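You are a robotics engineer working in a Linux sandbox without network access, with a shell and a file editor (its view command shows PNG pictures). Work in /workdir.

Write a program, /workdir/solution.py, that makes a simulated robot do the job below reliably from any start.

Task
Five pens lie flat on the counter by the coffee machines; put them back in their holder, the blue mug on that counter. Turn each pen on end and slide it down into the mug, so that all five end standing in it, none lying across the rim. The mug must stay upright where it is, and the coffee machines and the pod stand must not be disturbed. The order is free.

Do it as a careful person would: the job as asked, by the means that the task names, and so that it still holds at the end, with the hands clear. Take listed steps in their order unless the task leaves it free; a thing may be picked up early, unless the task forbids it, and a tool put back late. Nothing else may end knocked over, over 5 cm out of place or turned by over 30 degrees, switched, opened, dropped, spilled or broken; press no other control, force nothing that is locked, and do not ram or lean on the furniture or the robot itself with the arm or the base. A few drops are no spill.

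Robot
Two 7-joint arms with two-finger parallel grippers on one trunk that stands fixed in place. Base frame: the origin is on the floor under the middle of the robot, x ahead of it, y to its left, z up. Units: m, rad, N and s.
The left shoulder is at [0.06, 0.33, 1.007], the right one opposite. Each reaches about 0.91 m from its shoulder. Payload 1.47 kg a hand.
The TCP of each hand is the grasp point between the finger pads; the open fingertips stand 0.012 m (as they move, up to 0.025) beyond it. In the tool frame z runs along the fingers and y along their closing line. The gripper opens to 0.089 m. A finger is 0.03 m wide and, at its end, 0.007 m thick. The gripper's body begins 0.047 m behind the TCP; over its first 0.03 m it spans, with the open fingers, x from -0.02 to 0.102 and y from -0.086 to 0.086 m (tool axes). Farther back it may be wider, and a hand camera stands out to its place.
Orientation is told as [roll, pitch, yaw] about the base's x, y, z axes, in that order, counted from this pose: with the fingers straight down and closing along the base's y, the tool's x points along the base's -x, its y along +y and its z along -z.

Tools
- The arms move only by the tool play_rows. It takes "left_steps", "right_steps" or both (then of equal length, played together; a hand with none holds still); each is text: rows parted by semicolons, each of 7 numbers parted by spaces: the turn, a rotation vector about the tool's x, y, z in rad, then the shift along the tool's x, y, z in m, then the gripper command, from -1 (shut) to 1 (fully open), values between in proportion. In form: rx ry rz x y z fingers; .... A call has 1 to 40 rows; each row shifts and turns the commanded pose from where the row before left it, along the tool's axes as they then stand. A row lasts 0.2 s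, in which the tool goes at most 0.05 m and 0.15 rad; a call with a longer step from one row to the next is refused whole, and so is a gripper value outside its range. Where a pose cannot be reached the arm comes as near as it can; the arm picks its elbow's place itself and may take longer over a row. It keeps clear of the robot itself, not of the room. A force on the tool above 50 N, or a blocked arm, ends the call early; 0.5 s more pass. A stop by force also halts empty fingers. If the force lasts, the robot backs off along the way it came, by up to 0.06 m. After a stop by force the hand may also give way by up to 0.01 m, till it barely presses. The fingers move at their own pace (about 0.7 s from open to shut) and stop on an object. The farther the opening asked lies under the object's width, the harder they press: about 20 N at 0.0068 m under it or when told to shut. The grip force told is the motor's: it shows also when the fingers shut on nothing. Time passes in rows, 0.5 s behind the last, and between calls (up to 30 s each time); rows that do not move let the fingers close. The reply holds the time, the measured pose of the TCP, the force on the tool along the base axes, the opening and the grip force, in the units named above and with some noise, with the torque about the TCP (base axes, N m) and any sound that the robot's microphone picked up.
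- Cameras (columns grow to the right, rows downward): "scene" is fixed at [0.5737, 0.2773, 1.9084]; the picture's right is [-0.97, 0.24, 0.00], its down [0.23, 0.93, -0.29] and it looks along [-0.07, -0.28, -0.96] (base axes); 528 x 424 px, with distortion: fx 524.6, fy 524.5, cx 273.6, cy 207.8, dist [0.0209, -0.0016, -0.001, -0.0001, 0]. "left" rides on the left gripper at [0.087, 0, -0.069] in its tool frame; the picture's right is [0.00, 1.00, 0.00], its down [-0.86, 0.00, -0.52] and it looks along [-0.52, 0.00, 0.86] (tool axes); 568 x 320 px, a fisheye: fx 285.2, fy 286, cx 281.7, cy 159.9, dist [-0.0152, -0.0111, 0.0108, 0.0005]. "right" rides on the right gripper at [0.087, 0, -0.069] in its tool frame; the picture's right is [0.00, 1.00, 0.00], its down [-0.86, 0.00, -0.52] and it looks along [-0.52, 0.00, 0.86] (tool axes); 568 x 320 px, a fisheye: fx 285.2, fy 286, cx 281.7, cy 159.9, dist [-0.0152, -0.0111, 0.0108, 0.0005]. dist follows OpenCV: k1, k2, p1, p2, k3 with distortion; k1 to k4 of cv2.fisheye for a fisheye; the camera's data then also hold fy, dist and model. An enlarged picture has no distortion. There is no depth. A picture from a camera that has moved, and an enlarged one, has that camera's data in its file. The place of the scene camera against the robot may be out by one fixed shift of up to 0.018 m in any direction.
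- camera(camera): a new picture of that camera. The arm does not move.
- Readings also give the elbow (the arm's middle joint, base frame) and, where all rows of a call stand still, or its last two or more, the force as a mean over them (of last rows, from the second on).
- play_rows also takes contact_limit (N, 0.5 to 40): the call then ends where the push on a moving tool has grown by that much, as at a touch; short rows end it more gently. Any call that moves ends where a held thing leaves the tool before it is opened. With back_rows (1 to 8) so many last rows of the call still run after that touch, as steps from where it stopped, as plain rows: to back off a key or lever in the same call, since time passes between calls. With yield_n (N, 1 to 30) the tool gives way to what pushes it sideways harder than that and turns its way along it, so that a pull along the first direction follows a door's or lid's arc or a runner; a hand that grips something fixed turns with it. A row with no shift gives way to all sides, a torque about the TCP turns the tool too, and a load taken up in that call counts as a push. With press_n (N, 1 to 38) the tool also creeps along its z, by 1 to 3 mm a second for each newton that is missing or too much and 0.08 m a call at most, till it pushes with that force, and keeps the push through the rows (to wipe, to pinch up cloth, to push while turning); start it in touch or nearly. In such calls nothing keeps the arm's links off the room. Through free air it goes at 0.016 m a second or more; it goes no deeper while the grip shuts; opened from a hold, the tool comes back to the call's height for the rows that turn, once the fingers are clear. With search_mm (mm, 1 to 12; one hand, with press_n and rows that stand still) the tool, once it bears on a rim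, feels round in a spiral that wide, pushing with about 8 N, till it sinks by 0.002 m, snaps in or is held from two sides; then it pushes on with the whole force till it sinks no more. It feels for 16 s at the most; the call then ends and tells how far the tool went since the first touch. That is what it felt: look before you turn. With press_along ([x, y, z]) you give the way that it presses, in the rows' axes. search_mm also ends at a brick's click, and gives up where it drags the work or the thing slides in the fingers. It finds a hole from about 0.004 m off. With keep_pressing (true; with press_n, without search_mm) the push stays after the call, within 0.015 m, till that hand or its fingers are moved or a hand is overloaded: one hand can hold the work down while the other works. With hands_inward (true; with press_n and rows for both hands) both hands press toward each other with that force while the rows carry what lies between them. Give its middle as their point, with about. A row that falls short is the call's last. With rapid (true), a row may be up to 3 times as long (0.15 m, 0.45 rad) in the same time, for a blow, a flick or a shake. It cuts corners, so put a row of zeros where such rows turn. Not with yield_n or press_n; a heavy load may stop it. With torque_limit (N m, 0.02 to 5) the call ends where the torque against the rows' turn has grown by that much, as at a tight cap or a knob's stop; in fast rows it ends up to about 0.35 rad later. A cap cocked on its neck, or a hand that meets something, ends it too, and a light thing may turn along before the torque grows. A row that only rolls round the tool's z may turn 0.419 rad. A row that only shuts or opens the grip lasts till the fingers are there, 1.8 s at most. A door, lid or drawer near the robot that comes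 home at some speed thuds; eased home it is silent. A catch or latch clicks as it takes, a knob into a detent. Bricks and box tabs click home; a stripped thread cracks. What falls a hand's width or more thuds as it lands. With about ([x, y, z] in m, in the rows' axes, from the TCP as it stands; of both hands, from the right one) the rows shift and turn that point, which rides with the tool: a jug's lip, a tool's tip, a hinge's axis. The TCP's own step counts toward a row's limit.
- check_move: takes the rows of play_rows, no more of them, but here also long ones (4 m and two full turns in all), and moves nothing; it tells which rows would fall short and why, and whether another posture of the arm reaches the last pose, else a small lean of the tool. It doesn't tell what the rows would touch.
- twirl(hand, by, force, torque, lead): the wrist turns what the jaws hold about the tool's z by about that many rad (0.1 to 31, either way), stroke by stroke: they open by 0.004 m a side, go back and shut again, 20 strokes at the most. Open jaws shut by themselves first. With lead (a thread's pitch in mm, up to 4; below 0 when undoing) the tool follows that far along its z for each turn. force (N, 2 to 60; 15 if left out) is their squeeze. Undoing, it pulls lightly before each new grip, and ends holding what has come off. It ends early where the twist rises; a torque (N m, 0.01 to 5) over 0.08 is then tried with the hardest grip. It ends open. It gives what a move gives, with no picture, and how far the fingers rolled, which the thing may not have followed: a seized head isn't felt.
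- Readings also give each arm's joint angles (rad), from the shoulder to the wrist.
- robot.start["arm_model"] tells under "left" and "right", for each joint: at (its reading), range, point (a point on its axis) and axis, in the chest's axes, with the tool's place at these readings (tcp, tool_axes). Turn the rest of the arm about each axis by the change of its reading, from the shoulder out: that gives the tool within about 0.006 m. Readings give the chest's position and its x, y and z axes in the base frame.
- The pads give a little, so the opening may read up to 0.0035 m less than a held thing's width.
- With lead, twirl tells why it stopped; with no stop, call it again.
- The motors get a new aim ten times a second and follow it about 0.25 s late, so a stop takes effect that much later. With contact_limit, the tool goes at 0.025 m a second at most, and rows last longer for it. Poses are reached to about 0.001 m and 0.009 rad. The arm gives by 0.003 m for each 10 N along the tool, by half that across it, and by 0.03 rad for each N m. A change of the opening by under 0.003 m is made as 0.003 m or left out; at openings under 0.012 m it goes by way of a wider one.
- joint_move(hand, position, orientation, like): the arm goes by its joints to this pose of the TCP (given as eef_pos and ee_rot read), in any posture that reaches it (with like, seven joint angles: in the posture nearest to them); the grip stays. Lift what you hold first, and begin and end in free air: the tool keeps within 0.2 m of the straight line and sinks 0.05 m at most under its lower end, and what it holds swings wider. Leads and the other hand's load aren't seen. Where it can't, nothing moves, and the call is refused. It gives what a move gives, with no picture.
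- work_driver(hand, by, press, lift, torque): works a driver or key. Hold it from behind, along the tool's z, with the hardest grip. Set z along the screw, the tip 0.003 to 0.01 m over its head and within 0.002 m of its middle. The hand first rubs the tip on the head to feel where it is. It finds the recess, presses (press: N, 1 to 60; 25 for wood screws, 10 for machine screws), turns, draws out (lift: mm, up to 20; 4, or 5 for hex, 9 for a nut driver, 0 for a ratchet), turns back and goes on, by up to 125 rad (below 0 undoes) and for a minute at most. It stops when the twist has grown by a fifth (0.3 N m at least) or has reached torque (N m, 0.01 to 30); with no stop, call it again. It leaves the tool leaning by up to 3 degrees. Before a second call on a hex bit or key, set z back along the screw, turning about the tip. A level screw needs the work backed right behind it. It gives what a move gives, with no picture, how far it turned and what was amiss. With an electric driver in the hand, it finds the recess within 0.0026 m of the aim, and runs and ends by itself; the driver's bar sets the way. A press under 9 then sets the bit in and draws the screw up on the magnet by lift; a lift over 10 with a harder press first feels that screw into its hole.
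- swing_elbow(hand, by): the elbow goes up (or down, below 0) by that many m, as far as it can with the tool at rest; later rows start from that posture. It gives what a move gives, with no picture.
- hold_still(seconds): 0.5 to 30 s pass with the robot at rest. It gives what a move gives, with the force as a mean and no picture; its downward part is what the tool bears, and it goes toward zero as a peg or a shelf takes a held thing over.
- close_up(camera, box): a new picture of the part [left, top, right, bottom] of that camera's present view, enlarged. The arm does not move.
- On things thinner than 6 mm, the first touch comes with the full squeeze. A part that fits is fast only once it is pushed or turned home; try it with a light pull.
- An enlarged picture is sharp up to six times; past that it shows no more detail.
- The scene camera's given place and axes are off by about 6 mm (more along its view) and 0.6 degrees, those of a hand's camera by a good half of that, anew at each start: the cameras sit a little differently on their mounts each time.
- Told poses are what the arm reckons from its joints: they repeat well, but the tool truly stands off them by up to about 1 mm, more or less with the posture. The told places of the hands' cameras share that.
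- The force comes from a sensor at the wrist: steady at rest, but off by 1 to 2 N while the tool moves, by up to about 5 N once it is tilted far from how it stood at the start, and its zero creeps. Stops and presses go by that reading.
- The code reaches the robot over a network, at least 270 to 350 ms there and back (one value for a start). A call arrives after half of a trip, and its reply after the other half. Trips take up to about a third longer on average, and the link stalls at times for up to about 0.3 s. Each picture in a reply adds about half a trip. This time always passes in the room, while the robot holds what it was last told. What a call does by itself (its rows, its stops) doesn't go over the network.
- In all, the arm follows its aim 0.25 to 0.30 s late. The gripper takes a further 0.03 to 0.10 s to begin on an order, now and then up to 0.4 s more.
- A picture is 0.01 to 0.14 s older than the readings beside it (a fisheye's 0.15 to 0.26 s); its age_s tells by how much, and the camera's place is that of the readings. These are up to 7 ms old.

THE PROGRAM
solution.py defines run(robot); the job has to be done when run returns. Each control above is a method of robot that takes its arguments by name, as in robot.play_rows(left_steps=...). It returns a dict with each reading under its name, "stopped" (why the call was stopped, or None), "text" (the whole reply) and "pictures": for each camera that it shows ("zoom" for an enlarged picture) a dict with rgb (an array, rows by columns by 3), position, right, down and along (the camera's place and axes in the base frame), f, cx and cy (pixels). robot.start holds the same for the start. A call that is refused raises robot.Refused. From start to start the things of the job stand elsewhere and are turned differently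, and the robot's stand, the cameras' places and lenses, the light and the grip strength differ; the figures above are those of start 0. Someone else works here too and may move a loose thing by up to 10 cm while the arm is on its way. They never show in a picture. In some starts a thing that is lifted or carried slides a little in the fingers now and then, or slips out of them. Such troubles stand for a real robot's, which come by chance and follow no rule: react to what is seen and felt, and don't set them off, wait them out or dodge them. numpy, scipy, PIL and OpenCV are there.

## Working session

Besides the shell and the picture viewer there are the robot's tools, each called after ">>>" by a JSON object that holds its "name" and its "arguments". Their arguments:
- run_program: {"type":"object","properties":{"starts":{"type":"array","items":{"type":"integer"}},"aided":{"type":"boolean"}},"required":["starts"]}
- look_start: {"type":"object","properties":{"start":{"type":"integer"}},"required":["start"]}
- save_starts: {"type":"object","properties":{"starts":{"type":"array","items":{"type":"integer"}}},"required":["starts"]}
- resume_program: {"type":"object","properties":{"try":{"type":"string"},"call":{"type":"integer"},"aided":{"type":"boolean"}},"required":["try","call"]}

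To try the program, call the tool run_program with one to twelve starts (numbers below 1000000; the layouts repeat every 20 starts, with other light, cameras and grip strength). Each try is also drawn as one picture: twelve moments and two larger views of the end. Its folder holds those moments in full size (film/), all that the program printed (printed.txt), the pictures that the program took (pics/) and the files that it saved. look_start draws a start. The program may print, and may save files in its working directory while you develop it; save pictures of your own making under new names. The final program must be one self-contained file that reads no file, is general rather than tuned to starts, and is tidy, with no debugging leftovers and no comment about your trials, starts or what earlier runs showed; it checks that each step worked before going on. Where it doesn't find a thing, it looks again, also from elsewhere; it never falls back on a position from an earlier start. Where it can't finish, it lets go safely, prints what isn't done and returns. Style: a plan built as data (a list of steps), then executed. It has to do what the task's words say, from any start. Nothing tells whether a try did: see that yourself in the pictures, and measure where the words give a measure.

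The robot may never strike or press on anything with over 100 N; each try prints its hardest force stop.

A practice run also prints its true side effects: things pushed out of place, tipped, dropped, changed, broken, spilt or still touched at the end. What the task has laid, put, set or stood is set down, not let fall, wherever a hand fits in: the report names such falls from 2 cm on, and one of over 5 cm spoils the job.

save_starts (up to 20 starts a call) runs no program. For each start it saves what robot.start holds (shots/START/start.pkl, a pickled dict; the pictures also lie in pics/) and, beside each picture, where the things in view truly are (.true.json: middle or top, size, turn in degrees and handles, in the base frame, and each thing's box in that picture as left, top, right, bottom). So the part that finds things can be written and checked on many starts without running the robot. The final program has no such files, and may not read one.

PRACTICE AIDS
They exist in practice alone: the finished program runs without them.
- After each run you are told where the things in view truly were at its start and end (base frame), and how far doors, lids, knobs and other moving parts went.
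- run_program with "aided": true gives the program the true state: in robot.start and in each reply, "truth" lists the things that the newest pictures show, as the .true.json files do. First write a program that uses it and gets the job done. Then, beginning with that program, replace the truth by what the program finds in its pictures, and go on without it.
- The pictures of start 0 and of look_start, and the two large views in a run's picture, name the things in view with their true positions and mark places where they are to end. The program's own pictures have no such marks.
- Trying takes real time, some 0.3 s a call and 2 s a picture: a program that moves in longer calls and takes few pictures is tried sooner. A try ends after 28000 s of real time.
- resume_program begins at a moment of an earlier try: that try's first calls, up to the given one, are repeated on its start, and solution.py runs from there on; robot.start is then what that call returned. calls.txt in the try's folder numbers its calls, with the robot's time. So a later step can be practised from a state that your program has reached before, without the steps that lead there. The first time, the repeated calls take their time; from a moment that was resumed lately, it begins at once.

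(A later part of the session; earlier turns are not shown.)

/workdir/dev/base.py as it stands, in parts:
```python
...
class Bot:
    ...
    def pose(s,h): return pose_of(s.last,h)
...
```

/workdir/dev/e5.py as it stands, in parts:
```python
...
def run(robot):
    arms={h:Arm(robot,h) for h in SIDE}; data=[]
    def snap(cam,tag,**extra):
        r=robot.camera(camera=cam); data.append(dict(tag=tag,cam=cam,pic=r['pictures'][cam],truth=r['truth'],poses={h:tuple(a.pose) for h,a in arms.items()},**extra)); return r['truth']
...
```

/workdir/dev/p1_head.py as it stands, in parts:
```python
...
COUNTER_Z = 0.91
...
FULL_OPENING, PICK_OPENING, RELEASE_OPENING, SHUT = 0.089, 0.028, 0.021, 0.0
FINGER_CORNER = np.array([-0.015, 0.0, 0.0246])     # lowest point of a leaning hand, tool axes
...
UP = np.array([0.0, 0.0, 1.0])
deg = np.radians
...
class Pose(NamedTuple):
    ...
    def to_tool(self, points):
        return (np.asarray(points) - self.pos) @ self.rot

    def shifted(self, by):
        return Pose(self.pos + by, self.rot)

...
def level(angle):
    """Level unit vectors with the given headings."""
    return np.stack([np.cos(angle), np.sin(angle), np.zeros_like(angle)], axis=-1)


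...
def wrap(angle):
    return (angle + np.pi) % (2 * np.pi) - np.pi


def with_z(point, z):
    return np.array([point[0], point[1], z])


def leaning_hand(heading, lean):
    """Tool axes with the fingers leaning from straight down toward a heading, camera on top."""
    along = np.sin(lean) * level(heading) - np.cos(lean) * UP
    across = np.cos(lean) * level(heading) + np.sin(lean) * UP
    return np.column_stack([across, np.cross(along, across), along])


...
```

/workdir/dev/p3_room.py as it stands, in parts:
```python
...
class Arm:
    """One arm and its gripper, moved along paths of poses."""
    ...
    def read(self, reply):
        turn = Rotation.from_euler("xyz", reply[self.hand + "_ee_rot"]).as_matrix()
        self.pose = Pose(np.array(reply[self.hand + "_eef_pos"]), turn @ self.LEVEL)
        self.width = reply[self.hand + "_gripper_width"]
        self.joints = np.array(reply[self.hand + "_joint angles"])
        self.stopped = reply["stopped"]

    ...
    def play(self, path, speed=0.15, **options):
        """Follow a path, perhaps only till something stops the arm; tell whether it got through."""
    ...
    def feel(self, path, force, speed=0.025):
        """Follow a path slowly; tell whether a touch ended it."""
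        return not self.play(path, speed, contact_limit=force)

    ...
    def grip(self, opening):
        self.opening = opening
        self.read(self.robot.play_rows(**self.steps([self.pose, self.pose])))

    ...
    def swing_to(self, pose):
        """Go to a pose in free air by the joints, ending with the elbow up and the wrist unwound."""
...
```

>>> {"name": "run_program", "arguments": {"starts": [1], "aided": true}}

```text
start 1: the program ran to its end; ended at 321 s after 172 calls; force stops 0; side effects: none; picture: runs/007_start1/film.png
truly, at the start (base frame, m): blue pen middle [0.735, 0.24, 0.915], turned 90.0 degrees; blue mug middle [0.73, -0.019, 0.958], turned -131.0 degrees; black pen middle [0.735, 0.18, 0.915], turned 90.0 degrees; red pen middle [0.735, 0.12, 0.915], turned 90.0 degrees; blue pen middle [0.625, -0.158, 0.915], turned -90.0 degrees; black pen middle [0.625, -0.218, 0.915], turned -90.0 degrees
truly, at the end (base frame, m): blue pen middle [0.77, -0.004, 0.986], turned -93.0 degrees; blue mug middle [0.73, -0.019, 0.958], turned -131.0 degrees; black pen middle [0.752, 0.02, 0.986], turned -91.0 degrees; red pen middle [0.753, -0.029, 0.985], turned -93.0 degrees; blue pen middle [0.719, 0.008, 0.985], turned 68.0 degrees; black pen middle [0.72, -0.019, 0.985], turned 92.0 degrees; glass carafe middle [0.888, 0.249, 1.008], turned 155.0 degrees; morning roast coffee pod middle [0.898, -0.127, 1.147], turned -149.0 degrees; morning roast coffee pod middle [0.898, -0.127, 1.208], turned -148.0 degrees; dishwasher cancel key middle [0.524, 0.064, 0.826], slid to -0.0 (shut 0.0, open 0.002); carafe brewer lid middle [0.955, 0.238, 1.215], turned to -0.0 degrees (shut 0.0, open 75.0); vanilla coffee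 pod middle [0.898, -0.127, 1.024], turned -148.0 degrees; decaf coffee pod middle [0.939, -0.193, 1.208], turned 32.0 degrees; carafe brewer sixteen oz key middle [0.962, 0.237, 1.231], slid to -0.0 (shut 0.0, open 0.002); carafe brewer twenty-two oz key middle [0.962, 0.205, 1.231], slid to -0.0 (shut 0.0, open 0.002); carafe brewer twelve oz key middle [0.962, 0.269, 1.231], slid to -0.0 (shut 0.0, open 0.002)
truly, parts that move: dishwasher cancel key slides from 0 (shut) to 2 (open) mm: -0 at the start, -0 to -0 on the way, -0 at the end; carafe brewer lid turns from 0 (shut) to 75 (open) degrees: -0 at the start, -0 to -0 on the way, -0 at the end; dishwasher start key slides from 0 (shut) to 2 (open) mm: -0 at the start, -0 to -0 on the way, -0 at the end; pod brewer lid turns from 0 (shut) to 75 (open) degrees: -0 at the start, -0 to -0 on the way, -0 at the end; pod brewer six oz key slides from 0 (shut) to 2 (open) mm: -0 at the start, -0 to -0 on the way, -0 at the end; pod brewer eight oz key slides from 0 (shut) to 2 (open) mm: -0 at the start, -0 to -0 on the way, -0 at the end; pod brewer ten oz key slides from 0 (shut) to 2 (open) mm: -0 at the start, -0 to -0 on the way, -0 at the end; carafe brewer twenty-two oz key slides from 0 (shut) to 2 (open) mm: -0 at the start, -0 to -0 on the way, -0 at the end
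93  0.922  0.906] 0.0279 None
swing right [ 0.55  -0.219  1.17 ] [ 0.265 -0.438 -0.03   2.244 -0.096  0.552  0.117] None
SURVEY [('blu', 0.77, -0.003, 0.986, -93.0, 172), ('blu', 0.73, -0.019, 0.958, -131.0, 0), ('bla', 0.752, 0.02, 0.986, -91.0, 170), ('red', 0.753, -0.029, 0.985, -93.0, 168), ('blu', 0.719, 0.008, 0.985, 68.0, 12), ('bla', 0.68, -0.22, 0.915, -90.0, 90)]
check right every row is in reach
play right [ 0.621 -0.222  1.1  ] [ 0.08  -0.164  0.12   2.176 -0.346  0.379  0.476] 0.0279 None
play right [ 0.621 -0.22   0.95 ] [-0.045  0.086  0.143  2.251 -1.319  0.082  1.377] 0.0279 None
play right [ 0.622 -0.219  0.939] [-0.035  0.112  0.131  2.234 -1.436  0.079  1.491] 0.0279 stopped in row 7 (right hand): the force on the tool changed by as much as was asked; the commanded pose now l
play right [ 0.622 -0.22   0.94 ] [-0.035  0.108  0.133  2.236 -1.424  0.08   1.48 ] 0.0279 None
INHAND gripped [-0.0004  0.0006  0.0004] 90 -90.0 0.0109
play right [ 0.635 -0.219  0.97 ] [-0.056  0.079  0.166  2.234 -1.089  0.093  1.159] 0.0109 None
play right [ 0.686 -0.174  1.199] [ 0.065  0.051  0.199  1.674 -0.108  0.641  0.138] 0.0109 None
INHAND lifted [-0.0005  0.001   0.0004] 89 -79.0 0.0109
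play right [ 0.685 -0.175  1.2  ] [-0.017  0.047  0.279  1.681 -0.117  0.635 -2.998] 0.0109 None
play right [ 0.709 -0.017  1.196] [ 0.265  0.374  0.319  1.257 -0.494  0.824 -2.595] 0.0109 None
INHAND over [ 0.001  -0.0007 -0.0005] 1 91.0 0.0109
play right [ 0.707 -0.014  1.114] [ 0.258  0.356  0.286  1.501 -0.578  0.606 -2.471] 0.0109 None
INHAND entered [ 0.0004 -0.0009  0.0001] 1 91.0 0.0109
play right [ 0.708 -0.016  1.045] [ 0.272  0.394  0.237  1.621 -0.679  0.459 -2.354] 0.0109 stopped in row 16 (right hand): the force on the tool changed by as much as was asked; the commanded pose now 
FOOT [ 0.73129856 -0.01164217  0.9168853 ]
play right [ 0.696 -0.025  1.042] [ 0.314  0.323  0.126  1.777 -0.869  0.237 -2.119] 0.0109 None
play right [ 0.635 -0.039  1.192] [ 0.216  0.021  0.291  1.778 -0.456  0.515 -2.494] 0.0208 None
play right [ 0.55  -0.22   1.171] [ 0.415 -0.483 -0.178  2.337 -0.183  0.394 -2.944] 0.0279 None
swing right [ 0.55 -0.22  1.17] [ 0.255 -0.44  -0.023  2.241 -0.091  0.559  0.11 ] None
SURVEY [('blu', 0.77, -0.004, 0.986, -93.0, 172), ('blu', 0.73, -0.019, 0.958, -131.0, 0), ('bla', 0.752, 0.02, 0.986, -91.0, 170), ('red', 0.753, -0.029, 0.985, -93.0, 168), ('blu', 0.719, 0.008, 0.985, 68.0, 12), ('bla', 0.72, -0.019, 0.985, 92.0, 11)]
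NO GRASP 0
```

```bash
cd /workdir/runs; d=$(ls -d * | tail -1); head -48 $d/printed.txt | cut -c1-190; grep -E "SETBACK|MOVED|NO GRASP|INHAND|FOOT" $d/printed.txt | cut -c1-200
```

```text
T0 [('blu', 0.735, 0.24, 0.915, 90.0, 90), ('blu', 0.73, -0.019, 0.958, -131.0, 0), ('bla', 0.735, 0.18, 0.915, 90.0, 90), ('red', 0.735, 0.12, 0.915, 90.0, 90), ('blu', 0.625, -0.158, 0.915
swing left [0.55 0.22 1.17] [ 0.271 -0.438 -0.035  2.238 -0.103  0.562  0.12 ] None
swing right [ 0.55 -0.22  1.17] [ 0.262 -0.438 -0.026  2.239 -0.099  0.56   0.12 ] None
SURVEY [('blu', 0.735, 0.24, 0.915, 90.0, 90), ('blu', 0.73, -0.019, 0.958, -131.0, 0), ('bla', 0.735, 0.18, 0.915, 90.0, 90), ('red', 0.735, 0.12, 0.915, 90.0, 90), ('blu', 0.625, -0.158, 0
play right [ 0.576 -0.241  1.149] [ 1.438 -1.086 -1.185  2.37   0.279  0.236 -1.279] 0.0279 None
check left every row is in reach
play left [0.677 0.24  1.1  ] [ 0.136  0.005  0.016  2.005 -0.305  0.361  0.394] 0.0279 None
play left [0.676 0.24  0.95 ] [ 0.279  0.223 -0.229  2.138 -0.888  0.003  0.963] 0.0279 None
play left [0.676 0.241 0.938] [ 0.33   0.253 -0.295  2.131 -0.96  -0.026  1.042] 0.0279 stopped in row 7 (left hand): the force on the tool changed by as much as was asked; the commanded pos
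play left [0.676 0.24  0.939] [ 0.33   0.25  -0.291  2.133 -0.956 -0.021  1.038] 0.0279 None
INHAND gripped [-0.0004 -0.0002  0.0004] 90 90.0 0.0096
play left [0.675 0.24  0.99 ] [ 0.171  0.141 -0.077  2.143 -0.661  0.098  0.733] 0.0096 None
play left [0.686 0.165 1.2  ] [ 0.18   0.061  0.094  1.662 -0.113  0.642  0.147] 0.0096 None
INHAND lifted [-0.0018 -0.0007  0.0019] 92 80.0 0.0096
play left [0.685 0.165 1.199] [ 0.073  0.054  0.201  1.672 -0.105  0.635 -3.007] 0.0096 None
play left [7.310e-01 1.000e-03 1.199e+00] [ 0.368  0.49   0.222  1.073 -0.454  0.864 -2.646] 0.0096 None
INHAND over [0.0003 0.     0.003 ] 178 -92.0 0.0096
play left [0.731 0.    1.113] [ 0.346  0.456  0.199  1.356 -0.51   0.63  -2.538] 0.0096 None
INHAND entered [-0.0012  0.0001  0.0025] 178 -92.0 0.0096
play left [ 0.732 -0.     1.047] [ 0.351  0.487  0.161  1.487 -0.59   0.471 -2.445] 0.0096 stopped in row 16 (left hand): the force on the tool changed by as much as was asked; the commanded
FOOT [ 0.75510964 -0.00545274  0.91728743]
play left [7.48e-01 1.00e-03 1.05e+00] [ 0.302  0.592  0.246  1.274 -0.452  0.675 -2.604] 0.0096 None
play left [0.7   0.012 1.212] [ 0.314  0.457  0.311  1.018 -0.377  1.058 -2.704] 0.0205 None
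play left [0.55  0.22  1.171] [ 0.372 -0.389 -0.129  2.124 -0.072  0.735 -3.06 ] 0.0276 None
swing left [0.55 0.22 1.17] [ 0.267 -0.44  -0.031  2.243 -0.103  0.559  0.122] None
SURVEY [('blu', 0.77, -0.003, 0.986, -93.0, 172), ('blu', 0.73, -0.019, 0.958, -131.0, 0), ('bla', 0.735, 0.18, 0.915, 90.0, 90), ('red', 0.735, 0.12, 0.915, 90.0, 90), ('blu', 0.625, -0.158
check left every row is in reach
play left [0.677 0.18  1.1  ] [ 0.14   0.052  0.124  1.93  -0.466  0.431  0.613] 0.0276 None
play left [0.675 0.18  0.951] [ 0.253  0.25  -0.075  2.054 -1.08   0.127  1.218] 0.0276 None
play left [0.676 0.18  0.938] [ 0.276  0.278 -0.108  2.046 -1.154  0.108  1.293] 0.0276 stopped in row 8 (left hand): the force on the tool changed by as much as was asked; the commanded pos
play left [0.676 0.18  0.939] [ 0.274  0.274 -0.106  2.046 -1.145  0.11   1.286] 0.0276 None
INHAND gripped [-0.0004  0.0003  0.0004] 90 89.0 0.0096
play left [0.676 0.181 0.99 ] [ 0.19   0.18   0.016  2.058 -0.859  0.192  0.995] 0.0 stopped in row 4 (left hand): the held thing left the tool; the commanded pose is now the measured one
SETBACK the left arm was stopped in row 4 (left hand): the held thing left the tool; the commanded pose is now the measured one pen 1
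play left [0.55 0.22 1.17] [ 0.161 -0.431  0.094  2.224 -0.257  0.595  0.417] 0.0279 None
swing left [0.55 0.22 1.17] [ 0.29  -0.44  -0.051  2.241 -0.124  0.559  0.138] None
SURVEY [('blu', 0.77, -0.003, 0.986, -93.0, 172), ('blu', 0.73, -0.019, 0.958, -131.0, 0), ('bla', 0.729, 0.179, 0.915, 90.0, 90), ('red', 0.735, 0.12, 0.915, 90.0, 90), ('blu', 0.625, -0.15
check left every row is in reach
play left [0.67  0.178 1.1  ] [ 0.162  0.033  0.106  1.953 -0.468  0.433  0.621] 0.0279 None
play left [0.671 0.18  0.95 ] [ 0.258  0.237 -0.08   2.07  -1.089  0.127  1.229] 0.0279 None
play left [0.67  0.179 0.938] [ 0.283  0.262 -0.11   2.063 -1.162  0.113  1.306] 0.0279 stopped in row 7 (left hand): the force on the tool changed by as much as was asked; the commanded pos
play left [0.67  0.179 0.939] [ 0.279  0.26  -0.106  2.065 -1.155  0.113  1.299] 0.0279 None
INHAND gripped [-0.0004 -0.0003  0.0004] 90 90.0 0.0096
play left [0.67  0.179 0.989] [ 0.209  0.164  0.     2.079 -0.885  0.188  1.025] 0.0096 None
play left [0.685 0.166 1.2  ] [ 0.15   0.058  0.122  1.662 -0.096  0.646  0.126] 0.0096 None
INHAND lifted [-0.0001 -0.0009  0.0002] 90 79.0 0.0096
play left [0.686 0.166 1.2  ] [ 0.051  0.056  0.225  1.667 -0.119  0.637 -2.995] 0.0096 None
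play left [0.724 0.012 1.197] [ 0.321  0.429  0.251  1.173 -0.457  0.824 -2.634] 0.0096 None
INHAND gripped [-0.0004 -0.0002  0.0004] 90 90.0 0.0096
INHAND lifted [-0.0018 -0.0007  0.0019] 92 80.0 0.0096
INHAND over [0.0003 0.     0.003 ] 178 -92.0 0.0096
INHAND entered [-0.0012  0.0001  0.0025] 178 -92.0 0.0096
FOOT [ 0.75510964 -0.00545274  0.91728743]
INHAND gripped [-0.0004  0.0003  0.0004] 90 89.0 0.0096
SETBACK the left arm was stopped in row 4 (left hand): the held thing left the tool; the commanded pose is now the measured one pen 1
INHAND gripped [-0.0004 -0.0003  0.0004] 90 90.0 0.0096
INHAND lifted [-0.0001 -0.0009  0.0002] 90 79.0 0.0096
INHAND over [0.0005 0.0003 0.001 ] 180 -92.0 0.0096
INHAND entered [0.0016 0.0002 0.0017] 179 -92.0 0.0096
FOOT [0.74601718 0.0082067  0.91825821]
INHAND gripped [-0.0004  0.0005  0.0004] 90 89.0 0.0096
INHAND lifted [ 0.0003  0.0003 -0.0001] 89 78.0 0.0096
INHAND over [-0.0002  0.0007  0.0006] 179 -92.0 0.0096
INHAND entered [-0.0001  0.0001  0.0004] 179 -92.0 0.0096
FOOT [ 0.74665378 -0.01748301  0.91618325]
INHAND gripped [-0.0004 -0.0006  0.0004] 90 -89.0 0.0109
INHAND lifted [-0.001  -0.0012  0.0008] 89 -100.0 0.0109
INHAND over [ 0.0011 -0.0007  0.0008] 0 70.0 0.0109
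INHAND entered [0.0003 0.0008 0.0015] 0 70.0 0.0109
FOOT [0.73273492 0.00337557 0.91745097]
INHAND gripped [-0.0004 -0.      0.0004] 90 -89.0 0.0109
SETBACK the right arm was stopped in row 7 (right hand): the held thing left the tool; the commanded pose is now the measured one pen 4
INHAND gripped [-0.0004  0.0006  0.0004] 90 -90.0 0.0109
INHAND lifted [-0.0005  0.001   0.0004] 89 -79.0 0.0109
INHAND over [ 0.001  -0.0007 -0.0005] 1 91.0 0.0109
INHAND entered [ 0.0004 -0.0009  0.0001] 1 91.0 0.0109
FOOT [ 0.73129856 -0.01164217  0.9168853 ]
NO GRASP 0
```

```bash
cd /workdir && cat > dev/e6.py <<'E'
def LOG(*a): pass
def run(robot):
    arm=Arm(robot,'left'); T=robot.start['truth']
    last={}
    orig=arm.read
    def rd(r): last['r']=r; orig(r)
    arm.read=rd
    arm.swing_to(Pose(np.array([0.55,0.22,1.17]),leaning_hand(0,deg(30)))); arm.grip(PICK_OPENING)
    print('truth in reply', 'truth' in last['r'])
    o=max([o for o in T if o['name']=='blue pen'],key=lambda o:o['centre'][1]); c=np.array(o['centre'])
    def find(c):
        T=last['r'].get('truth') or robot.camera(camera='scene')['truth']
        return min([o for o in T if o['name']=='blue pen'],key=lambda o:np.linalg.norm(o['centre']-c))
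    for i in range(12):
        lean,inset=[(45,0.018),(2,0.07),(2,0.02)][i%3]
        o=find(c); c=np.array(o['centre']); hd=wrap(2*deg(o['yaw']-90))/2
        if abs(hd)>0.7 or abs(c[2]-0.915)>0.003: print('gone',o); break
        R=leaning_hand(hd,deg(lean)); a=c-0.07*level(hd)
        g=Pose(with_z(a+inset*level(hd),COUNTER_Z)-R@(FINGER_CORNER if lean>10 else np.array([0,0,0.0251])),R)
        arm.play([g.shifted(0.03*UP),g.shifted(0.006*UP)]); arm.feel([g.shifted(-0.004*UP)],3,0.015); arm.play([arm.pose.shifted(0.0008*UP)]); arm.grip(SHUT)
        P=arm.pose; t0=last['r']['clock']; out=[]; ff=last['r']['left_finger_force']
        for dz in (0.02,0.04,0.08,0.08,0.04):
            ok=arm.play([P.shifted(dz*UP-(0.02 if dz==0.08 and len(out)==3 else 0)*level(np.array(0.)))],0.08); q=find(c)
            out.append((round(last['r']['clock']-t0,1),[int(round(v*1000)) for v in np.array(q['centre'])-c-(arm.pose.pos-P.pos)],q['tilt'],arm.width,last['r']['left_finger_force']))
            if not ok: out.append('LOST '+arm.stopped[:16]); break
        print(i,lean,inset,ff,out)
        arm.play([P.shifted(0.002*UP)],0.08); arm.grip(PICK_OPENING); arm.play([P.shifted(0.03*UP)])
E
cat dev/p1_head.py dev/p3_room.py dev/e6.py > solution.py
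```

```text
(no output)
```

>>> {"name": "run_program", "arguments": {"starts": [1,2,3], "aided": true}}

```text
start 1: the program ran to its end; ended at 224 s after 146 calls; force stops 0; side effects: none; picture: runs/008_start1/film.png
truly, at the start (base frame, m): blue pen middle [0.735, 0.24, 0.915], turned 90.0 degrees; blue mug middle [0.73, -0.019, 0.958], turned -131.0 degrees; black pen middle [0.735, 0.18, 0.915], turned 90.0 degrees; red pen middle [0.735, 0.12, 0.915], turned 90.0 degrees; blue pen middle [0.625, -0.158, 0.915], turned -90.0 degrees; black pen middle [0.625, -0.218, 0.915], turned -90.0 degrees
truly, at the end (base frame, m): blue pen middle [0.728, 0.242, 0.915], turned 89.0 degrees; blue mug middle [0.73, -0.019, 0.958], turned -131.0 degrees; black pen middle [0.735, 0.18, 0.915], turned 90.0 degrees; red pen middle [0.735, 0.12, 0.915], turned 90.0 degrees; blue pen middle [0.625, -0.158, 0.915], turned -90.0 degrees; black pen middle [0.625, -0.218, 0.915], turned -90.0 degrees; glass carafe middle [0.888, 0.249, 1.008], turned 155.0 degrees; dishwasher cancel key middle [0.524, 0.064, 0.826], slid to -0.0 (shut 0.0, open 0.002); dishwasher start key middle [0.524, -0.006, 0.826], slid to -0.0 (shut 0.0, open 0.002); carafe brewer middle [1.012, 0.237, 1.055], turned -90.0 degrees; carafe brewer lid middle [0.955, 0.238, 1.215], turned to -0.0 degrees (shut 0.0, open 75.0); pod brewer middle [1.012, 0.095, 1.055], turned -90.0 degrees; pod brewer lid middle [0.955, 0.095, 1.215], turned to -0.0 degrees (shut 0.0, open 75.0); pod brewer six oz key middle [0.962, 0.127, 1.231], slid to -0.0 (shut 0.0, open 0.002); pod brewer eight oz key middle [0.962, 0.095, 1.231], slid to -0.0 (shut 0.0, open 0.002); pod brewer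 ten oz key middle [0.962, 0.063, 1.231], slid to -0.0 (shut 0.0, open 0.002)
truly, parts that move: dishwasher cancel key slides from 0 (shut) to 2 (open) mm: -0 at the start, -0 to -0 on the way, -0 at the end; carafe brewer lid turns from 0 (shut) to 75 (open) degrees: -0 at the start, -0 to -0 on the way, -0 at the end; dishwasher start key slides from 0 (shut) to 2 (open) mm: -0 at the start, -0 to -0 on the way, -0 at the end; pod brewer lid turns from 0 (shut) to 75 (open) degrees: -0 at the start, -0 to -0 on the way, -0 at the end; pod brewer six oz key slides from 0 (shut) to 2 (open) mm: -0 at the start, -0 to -0 on the way, -0 at the end; pod brewer eight oz key slides from 0 (shut) to 2 (open) mm: -0 at the start, -0 to -0 on the way, -0 at the end; pod brewer ten oz key slides from 0 (shut) to 2 (open) mm: -0 at the start, -0 to -0 on the way, -0 at the end
truth in reply True
0 45 0.018 27.8 [(1.3, [0, 0, 1], 90, 0.0096, 27.6), (2.6, [0, 0, 0], 90, 0.0096, 28.0), (4.2, [0, 0, 0], 90, 0.0096, 27.5), (5.5, [0, 0, 0], 90, 0.0096, 27.4), (7.1, [0, 0, 1], 89, 0.0096, 27.6)]
1 2 0.07 28.0 [(1.4, [0, 0, 1], 90, 0.0096, 28.4), (2.9, [0, 0, 1], 90, 0.0096, 28.2), (4.6, [0, 0, 0], 90, 0.0096, 27.5), (6.0, [1, 1, 0], 90, 0.0096, 27.8), (7.5, [1, 0, 0], 89, 0.0096, 27.9)]
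2 2 0.02 27.9 [(1.3, [0, 1, 0], 90, 0.0096, 27.6), (2.8, [0, 1, 0], 90, 0.0096, 28.1), (4.3, [-1, 1, 0], 90, 0.0096, 0.2), (5.6, [-1, 1, 0], 90, 0.0096, 28.2), (7.2, [0, 1, 0], 90, 0.0096, 28.1)]
3 45 0.018 28.1 [(1.4, [0, 0, 1], 90, 0.0096, 27.4), (2.8, [0, 1, 0], 90, 0.0096, 28.4), (4.3, [0, 0, 0], 90, 0.0096, 27.9), (5.8, [0, 0, 0], 90, 0.0096, 27.8), (7.3, [0, 0, 0], 90, 0.0096, 27.9)]
4 2 0.07 27.9 [(1.3, [-3, 1, -1], 88, 0.0096, 0.6), (2.7, [-3, 0, 1], 88, 0.0093, 28.0), (4.5, [-3, 0, 2], 88, 0.0093, 27.7), (5.8, [-3, 0, 1], 87, 0.0093, 28.0), (7.3, [-3, 1, 2], 87, 0.0093, 27.8)]
5 2 0.02 28.1 [(1.3, [0, -1, 0], 90, 0.0096, 27.8), (2.6, [0, -1, 1], 90, 0.0096, 27.9), (4.3, [1, -1, 0], 91, 0.0096, 28.1), (5.5, [1, -1, 1], 90, 0.0096, 27.9), (7.1, [1, -1, 0], 90, 0.0096, 27.9)]
6 45 0.018 28.2 [(1.3, [1, 0, 0], 90, 0.0096, 27.5), (2.7, [0, -1, 1], 90, 0.0096, 27.8), (4.2, [1, 0, 0], 90, 0.0096, 27.8), (5.5, [0, 0, 1], 90, 0.0096, 28.0), (7.1, [0, 0, 0], 90, 0.0096, 28.0)]
7 2 0.07 27.9 [(1.4, [0, -1, 0], 90, 0.0096, 28.0), (2.7, [0, 0, 0], 90, 0.0096, 28.2), (4.4, [0, 0, 0], 90, 0.0096, 27.5), (5.7, [0, 0, 1], 90, 0.0096, 27.9), (7.2, [0, 0, 0], 90, 0.0096, 27.5)]
8 2 0.02 28.1 [(1.5, [1, 0, 0], 90, 0.0096, 28.0), (2.8, [1, 1, 0], 90, 0.0096, 28.1), (4.3, [0, 0, 0], 90, 0.0096, 28.0), (5.8, [0, 0, 0], 90, 0.0096, 28.3), (7.4, [0, 0, 0], 90, 0.0096, 27.6)]
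9 45 0.018 27.7 [(1.3, [0, 1, 1], 90, 0.0096, 28.4), (2.7, [0, 1, 0], 90, 0.0096, 28.4), (4.2, [-1, 1, 1], 90, 0.0096, 28.0), (5.6, [-1, 0, 0], 90, 0.0096, 28.4), (7.3, [0, 0, 0], 90, 0.0096, 27.8)]
10 2 0.07 28.2 [(1.4, [0, -1, 0], 90, 0.0096, 27.6), (2.7, [0, 0, 0], 90, 0.0096, 27.8), (4.4, [0, -1, 0], 90, 0.0096, 27.4), (5.7, [0, -1, 0], 89, 0.0096, 28.0), (7.2, [1, 0, 0], 90, 0.0096, 27.7)]
11 2 0.02 27.7 [(1.4, [0, 0, 0], 90, 0.0096, 28.5), (2.7, [0, 0, 0], 90, 0.0096, 27.4), (4.2, [1, 1, 0], 90, 0.0096, 27.3), (5.5, [0, 0, 1], 90, 0.0096, 28.1), (7.1, [1, 0, 0], 90, 0.0096, 27.9)]

start 2: the program ran to its end; ended at 216 s after 146 calls; force stops 0; side effects: none; picture: runs/008_start2/film.png
truly, at the start (base frame, m): blue pen middle [0.685, 0.29, 0.915], turned 90.0 degrees; blue mug middle [0.608, 0.07, 0.958], turned -178.0 degrees; black pen middle [0.685, 0.23, 0.915], turned 90.0 degrees; red pen middle [0.685, 0.17, 0.915], turned 90.0 degrees; blue pen middle [0.575, -0.108, 0.915], turned -90.0 degrees; black pen middle [0.575, -0.168, 0.915], turned -90.0 degrees; dishwasher start key middle [0.474, 0.044, 0.826], slid to -0.0 (shut 0.0, open 0.002); dishwasher cancel key middle [0.474, 0.114, 0.826], slid to -0.0 (shut 0.0, open 0.002)
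truly, at the end (base frame, m): blue pen middle [0.68, 0.291, 0.915], turned 89.0 degrees; blue mug middle [0.608, 0.07, 0.958], turned -178.0 degrees; black pen middle [0.685, 0.23, 0.915], turned 90.0 degrees; red pen middle [0.685, 0.17, 0.915], turned 90.0 degrees; blue pen middle [0.575, -0.108, 0.915], turned -90.0 degrees; black pen middle [0.575, -0.168, 0.915], turned -90.0 degrees; glass carafe middle [0.838, 0.299, 1.008], turned 155.0 degrees; dishwasher cancel key middle [0.474, 0.114, 0.826], slid to -0.0 (shut 0.0, open 0.002); dishwasher start key middle [0.474, 0.044, 0.826], slid to -0.0 (shut 0.0, open 0.002); carafe brewer middle [0.962, 0.287, 1.055], turned -90.0 degrees; pod brewer middle [0.962, 0.145, 1.055], turned -90.0 degrees; carafe brewer lid middle [0.905, 0.288, 1.215], turned to -0.0 degrees (shut 0.0, open 75.0); pod brewer lid middle [0.905, 0.145, 1.215], turned to -0.0 degrees (shut 0.0, open 75.0); vanilla coffee pod middle [0.848, -0.077, 1.024], turned -148.0 degrees; dark roast coffee pod middle [0.941, -0.018, 0.962], turned -148.0 degrees; vanilla coffee pod middle [0.941, -0.018, 1.024], turned -148.0 degrees
truly, parts that move: dishwasher start key slides from 0 (shut) to 2 (open) mm: -0 at the start, -0 to -0 on the way, -0 at the end; dishwasher cancel key slides from 0 (shut) to 2 (open) mm: -0 at the start, -0 to -0 on the way, -0 at the end; carafe brewer lid turns from 0 (shut) to 75 (open) degrees: -0 at the start, -0 to -0 on the way, -0 at the end; pod brewer lid turns from 0 (shut) to 75 (open) degrees: -0 at the start, -0 to -0 on the way, -0 at the end
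truth in reply True
0 45 0.018 27.9 [(1.3, [1, 0, 0], 90, 0.0096, 27.3), (2.6, [0, -1, 1], 90, 0.0096, 28.4), (4.0, [0, 0, 1], 90, 0.0096, 27.6), (5.3, [0, 0, 0], 90, 0.0096, 28.5), (6.7, [1, 0, 1], 90, 0.0096, 28.0)]
1 2 0.07 27.7 [(1.3, [0, 0, 0], 90, 0.0096, 27.4), (2.6, [0, 0, 0], 90, 0.0096, 28.1), (4.0, [0, 0, 0], 90, 0.0096, 27.4), (5.3, [0, 0, 0], 89, 0.0096, 27.6), (6.8, [0, 0, 0], 89, 0.0096, 27.9)]
2 2 0.02 27.9 [(1.2, [1, 0, 0], 90, 0.0096, 28.0), (2.5, [0, 0, 0], 90, 0.0096, 27.9), (3.9, [0, 0, 0], 90, 0.0096, 27.9), (5.2, [0, -1, 0], 90, 0.0096, 27.7), (6.7, [0, 0, 0], 89, 0.0096, 27.7)]
3 45 0.018 27.8 [(1.3, [0, 0, 1], 90, 0.0096, 28.1), (3.3, [0, 0, 0], 90, 0.0096, 27.6), (5.6, [0, 1, 0], 90, 0.0096, 27.9), (6.8, [0, 0, 1], 89, 0.0096, 28.0), (8.3, [0, 0, 0], 90, 0.0096, 28.1)]
4 2 0.07 27.9 [(1.4, [0, 1, 1], 90, 0.0096, 27.8), (2.8, [0, 1, 1], 90, 0.0096, 28.0), (4.3, [0, 1, 0], 90, 0.0096, 27.6), (5.5, [0, 0, 0], 90, 0.0096, 27.9), (7.0, [0, 0, 0], 90, 0.0096, 28.1)]
5 2 0.02 28.5 [(1.2, [0, 0, 1], 90, 0.0096, 27.5), (2.5, [-1, 0, 1], 90, 0.0096, 27.9), (4.0, [-1, -1, 0], 90, 0.0096, 28.1), (5.6, [-1, 0, 0], 90, 0.0096, 28.0), (7.0, [0, 0, 0], 90, 0.0096, 27.6)]
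6 45 0.018 27.9 [(1.4, [1, 1, 0], 90, 0.0096, 27.8), (2.8, [0, 1, 0], 90, 0.0096, 28.0), (4.3, [0, 1, 0], 90, 0.0096, 27.9), (5.5, [0, 1, 0], 90, 0.0096, 27.8), (7.2, [0, 1, 1], 89, 0.0096, 27.9)]
7 2 0.07 27.8 [(1.2, [0, -1, 1], 90, 0.0096, 27.7), (2.5, [0, 0, 1], 90, 0.0096, 27.5), (4.0, [0, 0, 0], 90, 0.0096, 27.7), (5.2, [0, -1, 1], 90, 0.0096, 28.1), (7.4, [0, 0, 1], 90, 0.0096, 28.2)]
8 2 0.02 28.0 [(1.4, [0, 0, 1], 90, 0.0096, 27.8), (2.6, [0, 0, 1], 90, 0.0096, 27.8), (4.1, [0, -1, 0], 90, 0.0096, 27.8), (5.4, [0, -1, 0], 90, 0.0096, 27.6), (6.9, [-1, 0, 0], 90, 0.0096, 28.3)]
9 45 0.018 27.9 [(1.4, [-1, -1, 0], 90, 0.0096, 27.9), (2.7, [0, 0, 0], 90, 0.0096, 28.3), (4.1, [-1, 1, 0], 90, 0.0096, 27.8), (5.4, [0, 0, 0], 90, 0.0096, 27.9), (7.0, [0, 0, 0], 90, 0.0096, 27.6)]
10 2 0.07 28.1 [(1.3, [0, 0, 0], 90, 0.0096, 28.0), (2.5, [0, 1, 1], 90, 0.0096, 27.8), (4.0, [0, 1, 1], 90, 0.0096, 27.9), (5.3, [0, 1, 1], 90, 0.0096, 28.3), (6.8, [0, 1, 0], 90, 0.0096, 27.8)]
11 2 0.02 28.1 [(1.2, [-1, 0, 0], 90, 0.0096, 28.2), (2.5, [-1, 0, 0], 90, 0.0096, 27.9), (3.9, [0, 0, 0], 90, 0.0096, 27.9), (5.2, [-1, 0, -1], 90, 0.0096, 28.2), (6.6, [0, 0, 0], 90, 0.0096, 28.3)]

start 3: the program ran to its end; ended at 205 s after 146 calls; force stops 0; side effects: none; picture: runs/008_start3/film.png
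truly, at the start (base frame, m): blue pen middle [0.685, 0.24, 0.915], turned 90.0 degrees; blue mug middle [0.589, 0.014, 0.958], turned 72.0 degrees; black pen middle [0.685, 0.18, 0.915], turned 90.0 degrees; red pen middle [0.685, 0.12, 0.915], turned 90.0 degrees; blue pen middle [0.575, -0.158, 0.915], turned -90.0 degrees; black pen middle [0.575, -0.218, 0.915], turned -90.0 degrees; dishwasher cancel key middle [0.474, 0.064, 0.826], slid to -0.0 (shut 0.0, open 0.002)
truly, at the end (base frame, m): blue pen middle [0.682, 0.229, 0.915], turned 94.0 degrees; blue mug middle [0.589, 0.014, 0.958], turned 72.0 degrees; black pen middle [0.685, 0.18, 0.915], turned 90.0 degrees; red pen middle [0.685, 0.12, 0.915], turned 90.0 degrees; blue pen middle [0.575, -0.158, 0.915], turned -90.0 degrees; black pen middle [0.575, -0.218, 0.915], turned -90.0 degrees; glass carafe middle [0.838, 0.249, 1.008], turned 155.0 degrees; dishwasher cancel key middle [0.474, 0.064, 0.826], slid to -0.0 (shut 0.0, open 0.002); dishwasher start key middle [0.474, -0.006, 0.826], slid to -0.0 (shut 0.0, open 0.002); carafe brewer middle [0.962, 0.237, 1.055], turned -90.0 degrees; pod brewer middle [0.962, 0.095, 1.055], turned -90.0 degrees; carafe brewer lid middle [0.905, 0.238, 1.215], turned to -0.0 degrees (shut 0.0, open 75.0); pod brewer lid middle [0.905, 0.096, 1.215], turned to -0.0 degrees (shut 0.0, open 75.0); pod brewer six oz key middle [0.912, 0.127, 1.231], slid to -0.0 (shut 0.0, open 0.002); pod brewer eight oz key middle [0.912, 0.095, 1.231], slid to -0.0 (shut 0.0, open 0.002); vanilla coffee pod middle [0.848, -0.126, 1.024], turned -148.0 degrees
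truly, parts that move: dishwasher cancel key slides from 0 (shut) to 2 (open) mm: -0 at the start, -0 to -0 on the way, -0 at the end; carafe brewer lid turns from 0 (shut) to 75 (open) degrees: -0 at the start, -0 to -0 on the way, -0 at the end; pod brewer six oz key slides from 0 (shut) to 2 (open) mm: -0 at the start, -0 to -0 on the way, -0 at the end; pod brewer lid turns from 0 (shut) to 75 (open) degrees: -0 at the start, -0 to -0 on the way, -0 at the end; pod brewer eight oz key slides from 0 (shut) to 2 (open) mm: -0 at the start, -0 to -0 on the way, -0 at the end; pod brewer ten oz key slides from 0 (shut) to 2 (open) mm: -0 at the start, -0 to -0 on the way, -0 at the end; dishwasher start key slides from 0 (shut) to 2 (open) mm: -0 at the start, -0 to -0 on the way, -0 at the end
truth in reply True
0 45 0.018 24.0 [(1.3, [1, 0, 0], 90, 0.0096, 23.8), (2.5, [0, -1, 1], 90, 0.0096, 23.8), (3.9, [0, -1, 0], 90, 0.0096, 23.7), (5.1, [0, 0, 0], 90, 0.0096, 23.5), (6.7, [0, -1, 0], 90, 0.0096, 23.7)]
1 2 0.07 24.2 [(1.2, [0, -1, 1], 90, 0.0096, 23.9), (2.6, [1, -1, 0], 90, 0.0096, 23.9), (4.0, [0, -1, 0], 90, 0.0096, 23.7), (5.2, [0, -1, 1], 90, 0.0096, 23.2), (6.8, [0, -1, 0], 90, 0.0096, 24.2)]
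2 2 0.02 23.8 [(1.2, [-1, -2, 0], 90, 0.0096, 24.4), (2.4, [0, -2, 0], 90, 0.0096, 24.2), (3.9, [0, -2, 1], 90, 0.0096, 23.7), (5.1, [-1, -1, 0], 90, 0.0096, 24.2), (6.5, [-1, -3, 0], 89, 0.0096, 23.3)]
3 45 0.018 24.0 [(1.3, [0, 0, 0], 90, 0.0096, 23.5), (2.5, [0, 0, 0], 90, 0.0096, 23.8), (4.1, [0, -1, 0], 90, 0.0096, 23.6), (5.4, [0, -1, 0], 90, 0.0096, 23.7), (6.8, [0, -1, 0], 90, 0.0096, 23.8)]
4 2 0.07 23.9 [(1.2, [0, -2, 0], 90, 0.0096, 24.0), (2.4, [0, -2, 0], 90, 0.0096, 23.9), (3.9, [0, -2, 0], 90, 0.0096, 24.1), (5.1, [0, -1, 0], 89, 0.0096, 24.1), (6.5, [0, -2, 0], 89, 0.0096, 23.9)]
5 2 0.02 24.6 [(1.3, [0, -1, 0], 90, 0.0096, 23.7), (2.5, [0, -1, 1], 90, 0.0096, 23.5), (3.9, [0, -1, 1], 90, 0.0096, 23.9), (5.1, [1, -1, 1], 90, 0.0096, 24.2), (6.5, [0, -1, 1], 90, 0.0096, 23.4)]
6 45 0.018 23.6 [(1.2, [1, -1, 1], 90, 0.0096, 24.1), (2.5, [0, -1, 0], 90, 0.0096, 23.9), (3.9, [0, -1, 0], 90, 0.0096, 23.8), (5.1, [0, -1, 0], 90, 0.0096, 24.0), (6.6, [0, -1, 0], 90, 0.0096, 23.9)]
7 2 0.07 24.2 [(1.2, [1, -1, 1], 90, 0.0096, 24.3), (2.4, [0, -2, 0], 89, 0.0096, 9.5), (3.9, [1, -1, 0], 89, 0.0096, 24.3), (5.1, [0, -2, 0], 89, 0.0096, 23.6), (6.5, [1, -2, 0], 89, 0.0096, 24.1)]
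8 2 0.02 23.6 [(1.2, [0, -1, 0], 90, 0.0096, 23.6), (2.5, [0, -1, 0], 90, 0.0096, 24.3), (3.9, [0, -1, 1], 90, 0.0096, 23.8), (5.1, [0, 0, 1], 90, 0.0096, 23.9), (6.5, [0, -1, 0], 90, 0.0096, 23.7)]
9 45 0.018 24.2 [(1.2, [0, -1, 1], 90, 0.0096, 23.8), (2.4, [0, -1, 0], 90, 0.0096, 23.5), (3.9, [1, -1, 0], 90, 0.0096, 23.9), (5.1, [0, 0, 1], 90, 0.0096, 23.9), (6.5, [0, -1, 0], 90, 0.0096, 23.6)]
10 2 0.07 24.2 [(1.2, [0, -2, 0], 90, 0.0096, 23.9), (2.4, [0, -2, 0], 90, 0.0096, 23.5), (3.9, [-1, -2, 1], 89, 0.0093, 23.8), (5.1, [0, -2, 0], 89, 0.0093, 23.6), (6.5, [0, -2, 0], 89, 0.0093, 23.7)]
11 2 0.02 23.3 [(1.2, [-1, -2, 1], 90, 0.0096, 24.1), (2.4, [-1, -2, 1], 90, 0.0096, 23.5), (3.9, [-1, -3, 0], 90, 0.0096, 23.4), (5.1, [-1, -3, 1], 90, 0.0096, 23.7), (6.5, [0, -2, 1], 90, 0.0096, 24.0)]
```

```bash
cd /workdir/runs; for d in $(ls -d * | tail -3); do echo $d; cat $d/printed.txt | tr -d ' ' | cut -c1-230; done
```

```text
008_start1
truthinreplyTrue
0450.01827.8[(1.3,[0,0,1],90,0.0096,27.6),(2.6,[0,0,0],90,0.0096,28.0),(4.2,[0,0,0],90,0.0096,27.5),(5.5,[0,0,0],90,0.0096,27.4),(7.1,[0,0,1],89,0.0096,27.6)]
120.0728.0[(1.4,[0,0,1],90,0.0096,28.4),(2.9,[0,0,1],90,0.0096,28.2),(4.6,[0,0,0],90,0.0096,27.5),(6.0,[1,1,0],90,0.0096,27.8),(7.5,[1,0,0],89,0.0096,27.9)]
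220.0227.9[(1.3,[0,1,0],90,0.0096,27.6),(2.8,[0,1,0],90,0.0096,28.1),(4.3,[-1,1,0],90,0.0096,0.2),(5.6,[-1,1,0],90,0.0096,28.2),(7.2,[0,1,0],90,0.0096,28.1)]
3450.01828.1[(1.4,[0,0,1],90,0.0096,27.4),(2.8,[0,1,0],90,0.0096,28.4),(4.3,[0,0,0],90,0.0096,27.9),(5.8,[0,0,0],90,0.0096,27.8),(7.3,[0,0,0],90,0.0096,27.9)]
420.0727.9[(1.3,[-3,1,-1],88,0.0096,0.6),(2.7,[-3,0,1],88,0.0093,28.0),(4.5,[-3,0,2],88,0.0093,27.7),(5.8,[-3,0,1],87,0.0093,28.0),(7.3,[-3,1,2],87,0.0093,27.8)]
520.0228.1[(1.3,[0,-1,0],90,0.0096,27.8),(2.6,[0,-1,1],90,0.0096,27.9),(4.3,[1,-1,0],91,0.0096,28.1),(5.5,[1,-1,1],90,0.0096,27.9),(7.1,[1,-1,0],90,0.0096,27.9)]
6450.01828.2[(1.3,[1,0,0],90,0.0096,27.5),(2.7,[0,-1,1],90,0.0096,27.8),(4.2,[1,0,0],90,0.0096,27.8),(5.5,[0,0,1],90,0.0096,28.0),(7.1,[0,0,0],90,0.0096,28.0)]
720.0727.9[(1.4,[0,-1,0],90,0.0096,28.0),(2.7,[0,0,0],90,0.0096,28.2),(4.4,[0,0,0],90,0.0096,27.5),(5.7,[0,0,1],90,0.0096,27.9),(7.2,[0,0,0],90,0.0096,27.5)]
820.0228.1[(1.5,[1,0,0],90,0.0096,28.0),(2.8,[1,1,0],90,0.0096,28.1),(4.3,[0,0,0],90,0.0096,28.0),(5.8,[0,0,0],90,0.0096,28.3),(7.4,[0,0,0],90,0.0096,27.6)]
9450.01827.7[(1.3,[0,1,1],90,0.0096,28.4),(2.7,[0,1,0],90,0.0096,28.4),(4.2,[-1,1,1],90,0.0096,28.0),(5.6,[-1,0,0],90,0.0096,28.4),(7.3,[0,0,0],90,0.0096,27.8)]
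1020.0728.2[(1.4,[0,-1,0],90,0.0096,27.6),(2.7,[0,0,0],90,0.0096,27.8),(4.4,[0,-1,0],90,0.0096,27.4),(5.7,[0,-1,0],89,0.0096,28.0),(7.2,[1,0,0],90,0.0096,27.7)]
1120.0227.7[(1.4,[0,0,0],90,0.0096,28.5),(2.7,[0,0,0],90,0.0096,27.4),(4.2,[1,1,0],90,0.0096,27.3),(5.5,[0,0,1],90,0.0096,28.1),(7.1,[1,0,0],90,0.0096,27.9)]
008_start2
truthinreplyTrue
0450.01827.9[(1.3,[1,0,0],90,0.0096,27.3),(2.6,[0,-1,1],90,0.0096,28.4),(4.0,[0,0,1],90,0.0096,27.6),(5.3,[0,0,0],90,0.0096,28.5),(6.7,[1,0,1],90,0.0096,28.0)]
120.0727.7[(1.3,[0,0,0],90,0.0096,27.4),(2.6,[0,0,0],90,0.0096,28.1),(4.0,[0,0,0],90,0.0096,27.4),(5.3,[0,0,0],89,0.0096,27.6),(6.8,[0,0,0],89,0.0096,27.9)]
220.0227.9[(1.2,[1,0,0],90,0.0096,28.0),(2.5,[0,0,0],90,0.0096,27.9),(3.9,[0,0,0],90,0.0096,27.9),(5.2,[0,-1,0],90,0.0096,27.7),(6.7,[0,0,0],89,0.0096,27.7)]
3450.01827.8[(1.3,[0,0,1],90,0.0096,28.1),(3.3,[0,0,0],90,0.0096,27.6),(5.6,[0,1,0],90,0.0096,27.9),(6.8,[0,0,1],89,0.0096,28.0),(8.3,[0,0,0],90,0.0096,28.1)]
420.0727.9[(1.4,[0,1,1],90,0.0096,27.8),(2.8,[0,1,1],90,0.0096,28.0),(4.3,[0,1,0],90,0.0096,27.6),(5.5,[0,0,0],90,0.0096,27.9),(7.0,[0,0,0],90,0.0096,28.1)]
520.0228.5[(1.2,[0,0,1],90,0.0096,27.5),(2.5,[-1,0,1],90,0.0096,27.9),(4.0,[-1,-1,0],90,0.0096,28.1),(5.6,[-1,0,0],90,0.0096,28.0),(7.0,[0,0,0],90,0.0096,27.6)]
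6450.01827.9[(1.4,[1,1,0],90,0.0096,27.8),(2.8,[0,1,0],90,0.0096,28.0),(4.3,[0,1,0],90,0.0096,27.9),(5.5,[0,1,0],90,0.0096,27.8),(7.2,[0,1,1],89,0.0096,27.9)]
720.0727.8[(1.2,[0,-1,1],90,0.0096,27.7),(2.5,[0,0,1],90,0.0096,27.5),(4.0,[0,0,0],90,0.0096,27.7),(5.2,[0,-1,1],90,0.0096,28.1),(7.4,[0,0,1],90,0.0096,28.2)]
820.0228.0[(1.4,[0,0,1],90,0.0096,27.8),(2.6,[0,0,1],90,0.0096,27.8),(4.1,[0,-1,0],90,0.0096,27.8),(5.4,[0,-1,0],90,0.0096,27.6),(6.9,[-1,0,0],90,0.0096,28.3)]
9450.01827.9[(1.4,[-1,-1,0],90,0.0096,27.9),(2.7,[0,0,0],90,0.0096,28.3),(4.1,[-1,1,0],90,0.0096,27.8),(5.4,[0,0,0],90,0.0096,27.9),(7.0,[0,0,0],90,0.0096,27.6)]
1020.0728.1[(1.3,[0,0,0],90,0.0096,28.0),(2.5,[0,1,1],90,0.0096,27.8),(4.0,[0,1,1],90,0.0096,27.9),(5.3,[0,1,1],90,0.0096,28.3),(6.8,[0,1,0],90,0.0096,27.8)]
1120.0228.1[(1.2,[-1,0,0],90,0.0096,28.2),(2.5,[-1,0,0],90,0.0096,27.9),(3.9,[0,0,0],90,0.0096,27.9),(5.2,[-1,0,-1],90,0.0096,28.2),(6.6,[0,0,0],90,0.0096,28.3)]
008_start3
truthinreplyTrue
0450.01824.0[(1.3,[1,0,0],90,0.0096,23.8),(2.5,[0,-1,1],90,0.0096,23.8),(3.9,[0,-1,0],90,0.0096,23.7),(5.1,[0,0,0],90,0.0096,23.5),(6.7,[0,-1,0],90,0.0096,23.7)]
120.0724.2[(1.2,[0,-1,1],90,0.0096,23.9),(2.6,[1,-1,0],90,0.0096,23.9),(4.0,[0,-1,0],90,0.0096,23.7),(5.2,[0,-1,1],90,0.0096,23.2),(6.8,[0,-1,0],90,0.0096,24.2)]
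220.0223.8[(1.2,[-1,-2,0],90,0.0096,24.4),(2.4,[0,-2,0],90,0.0096,24.2),(3.9,[0,-2,1],90,0.0096,23.7),(5.1,[-1,-1,0],90,0.0096,24.2),(6.5,[-1,-3,0],89,0.0096,23.3)]
3450.01824.0[(1.3,[0,0,0],90,0.0096,23.5),(2.5,[0,0,0],90,0.0096,23.8),(4.1,[0,-1,0],90,0.0096,23.6),(5.4,[0,-1,0],90,0.0096,23.7),(6.8,[0,-1,0],90,0.0096,23.8)]
420.0723.9[(1.2,[0,-2,0],90,0.0096,24.0),(2.4,[0,-2,0],90,0.0096,23.9),(3.9,[0,-2,0],90,0.0096,24.1),(5.1,[0,-1,0],89,0.0096,24.1),(6.5,[0,-2,0],89,0.0096,23.9)]
520.0224.6[(1.3,[0,-1,0],90,0.0096,23.7),(2.5,[0,-1,1],90,0.0096,23.5),(3.9,[0,-1,1],90,0.0096,23.9),(5.1,[1,-1,1],90,0.0096,24.2),(6.5,[0,-1,1],90,0.0096,23.4)]
6450.01823.6[(1.2,[1,-1,1],90,0.0096,24.1),(2.5,[0,-1,0],90,0.0096,23.9),(3.9,[0,-1,0],90,0.0096,23.8),(5.1,[0,-1,0],90,0.0096,24.0),(6.6,[0,-1,0],90,0.0096,23.9)]
720.0724.2[(1.2,[1,-1,1],90,0.0096,24.3),(2.4,[0,-2,0],89,0.0096,9.5),(3.9,[1,-1,0],89,0.0096,24.3),(5.1,[0,-2,0],89,0.0096,23.6),(6.5,[1,-2,0],89,0.0096,24.1)]
820.0223.6[(1.2,[0,-1,0],90,0.0096,23.6),(2.5,[0,-1,0],90,0.0096,24.3),(3.9,[0,-1,1],90,0.0096,23.8),(5.1,[0,0,1],90,0.0096,23.9),(6.5,[0,-1,0],90,0.0096,23.7)]
9450.01824.2[(1.2,[0,-1,1],90,0.0096,23.8),(2.4,[0,-1,0],90,0.0096,23.5),(3.9,[1,-1,0],90,0.0096,23.9),(5.1,[0,0,1],90,0.0096,23.9),(6.5,[0,-1,0],90,0.0096,23.6)]
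1020.0724.2[(1.2,[0,-2,0],90,0.0096,23.9),(2.4,[0,-2,0],90,0.0096,23.5),(3.9,[-1,-2,1],89,0.0093,23.8),(5.1,[0,-2,0],89,0.0093,23.6),(6.5,[0,-2,0],89,0.0093,23.7)]
1120.0223.3[(1.2,[-1,-2,1],90,0.0096,24.1),(2.4,[-1,-2,1],90,0.0096,23.5),(3.9,[-1,-3,0],90,0.0096,23.4),(5.1,[-1,-3,1],90,0.0096,23.7),(6.5,[0,-2,1],90,0.0096,24.0)]
```

```bash
cd /workdir && python3 - <<'E'
s=open('dev/e5.py').read()
s=s.replace("def LOG(*a):\n    print(","import builtins\n_f=open('log.txt','w')\ndef print(*a): builtins.print(*a,file=_f,flush=True)\ndef LOG(*a):\n    print(")
s=s.replace("    def snap(cam","""    for a in arms.values():
        def rd(r,a=a,orig=a.read):
            orig(r); now={}
            for o in r.get('truth',[]):
                if o['name'].endswith('pen') or 'blue mug' in o['name']:
                    if a.opening==SHUT and o['name'].endswith('pen') and np.linalg.norm(o['centre']-a.pose.pos)<0.09 and a.width>0.005:
                        print('   T',r['clock'],o['name'],np.round(a.pose.to_tool(o['centre'])*1000),o['tilt'],r[a.hand+'_finger_force'])
                    if 'mug' in o['name']: print('   M',r['clock'],o['centre'],o['yaw'])
        a.read=rd
    def snap(cam""")
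open('dev/e5.py','w').write(s)
E
cat dev/p1_head.py dev/p3_room.py dev/e5.py > solution.py
```

```text
(no output)
```

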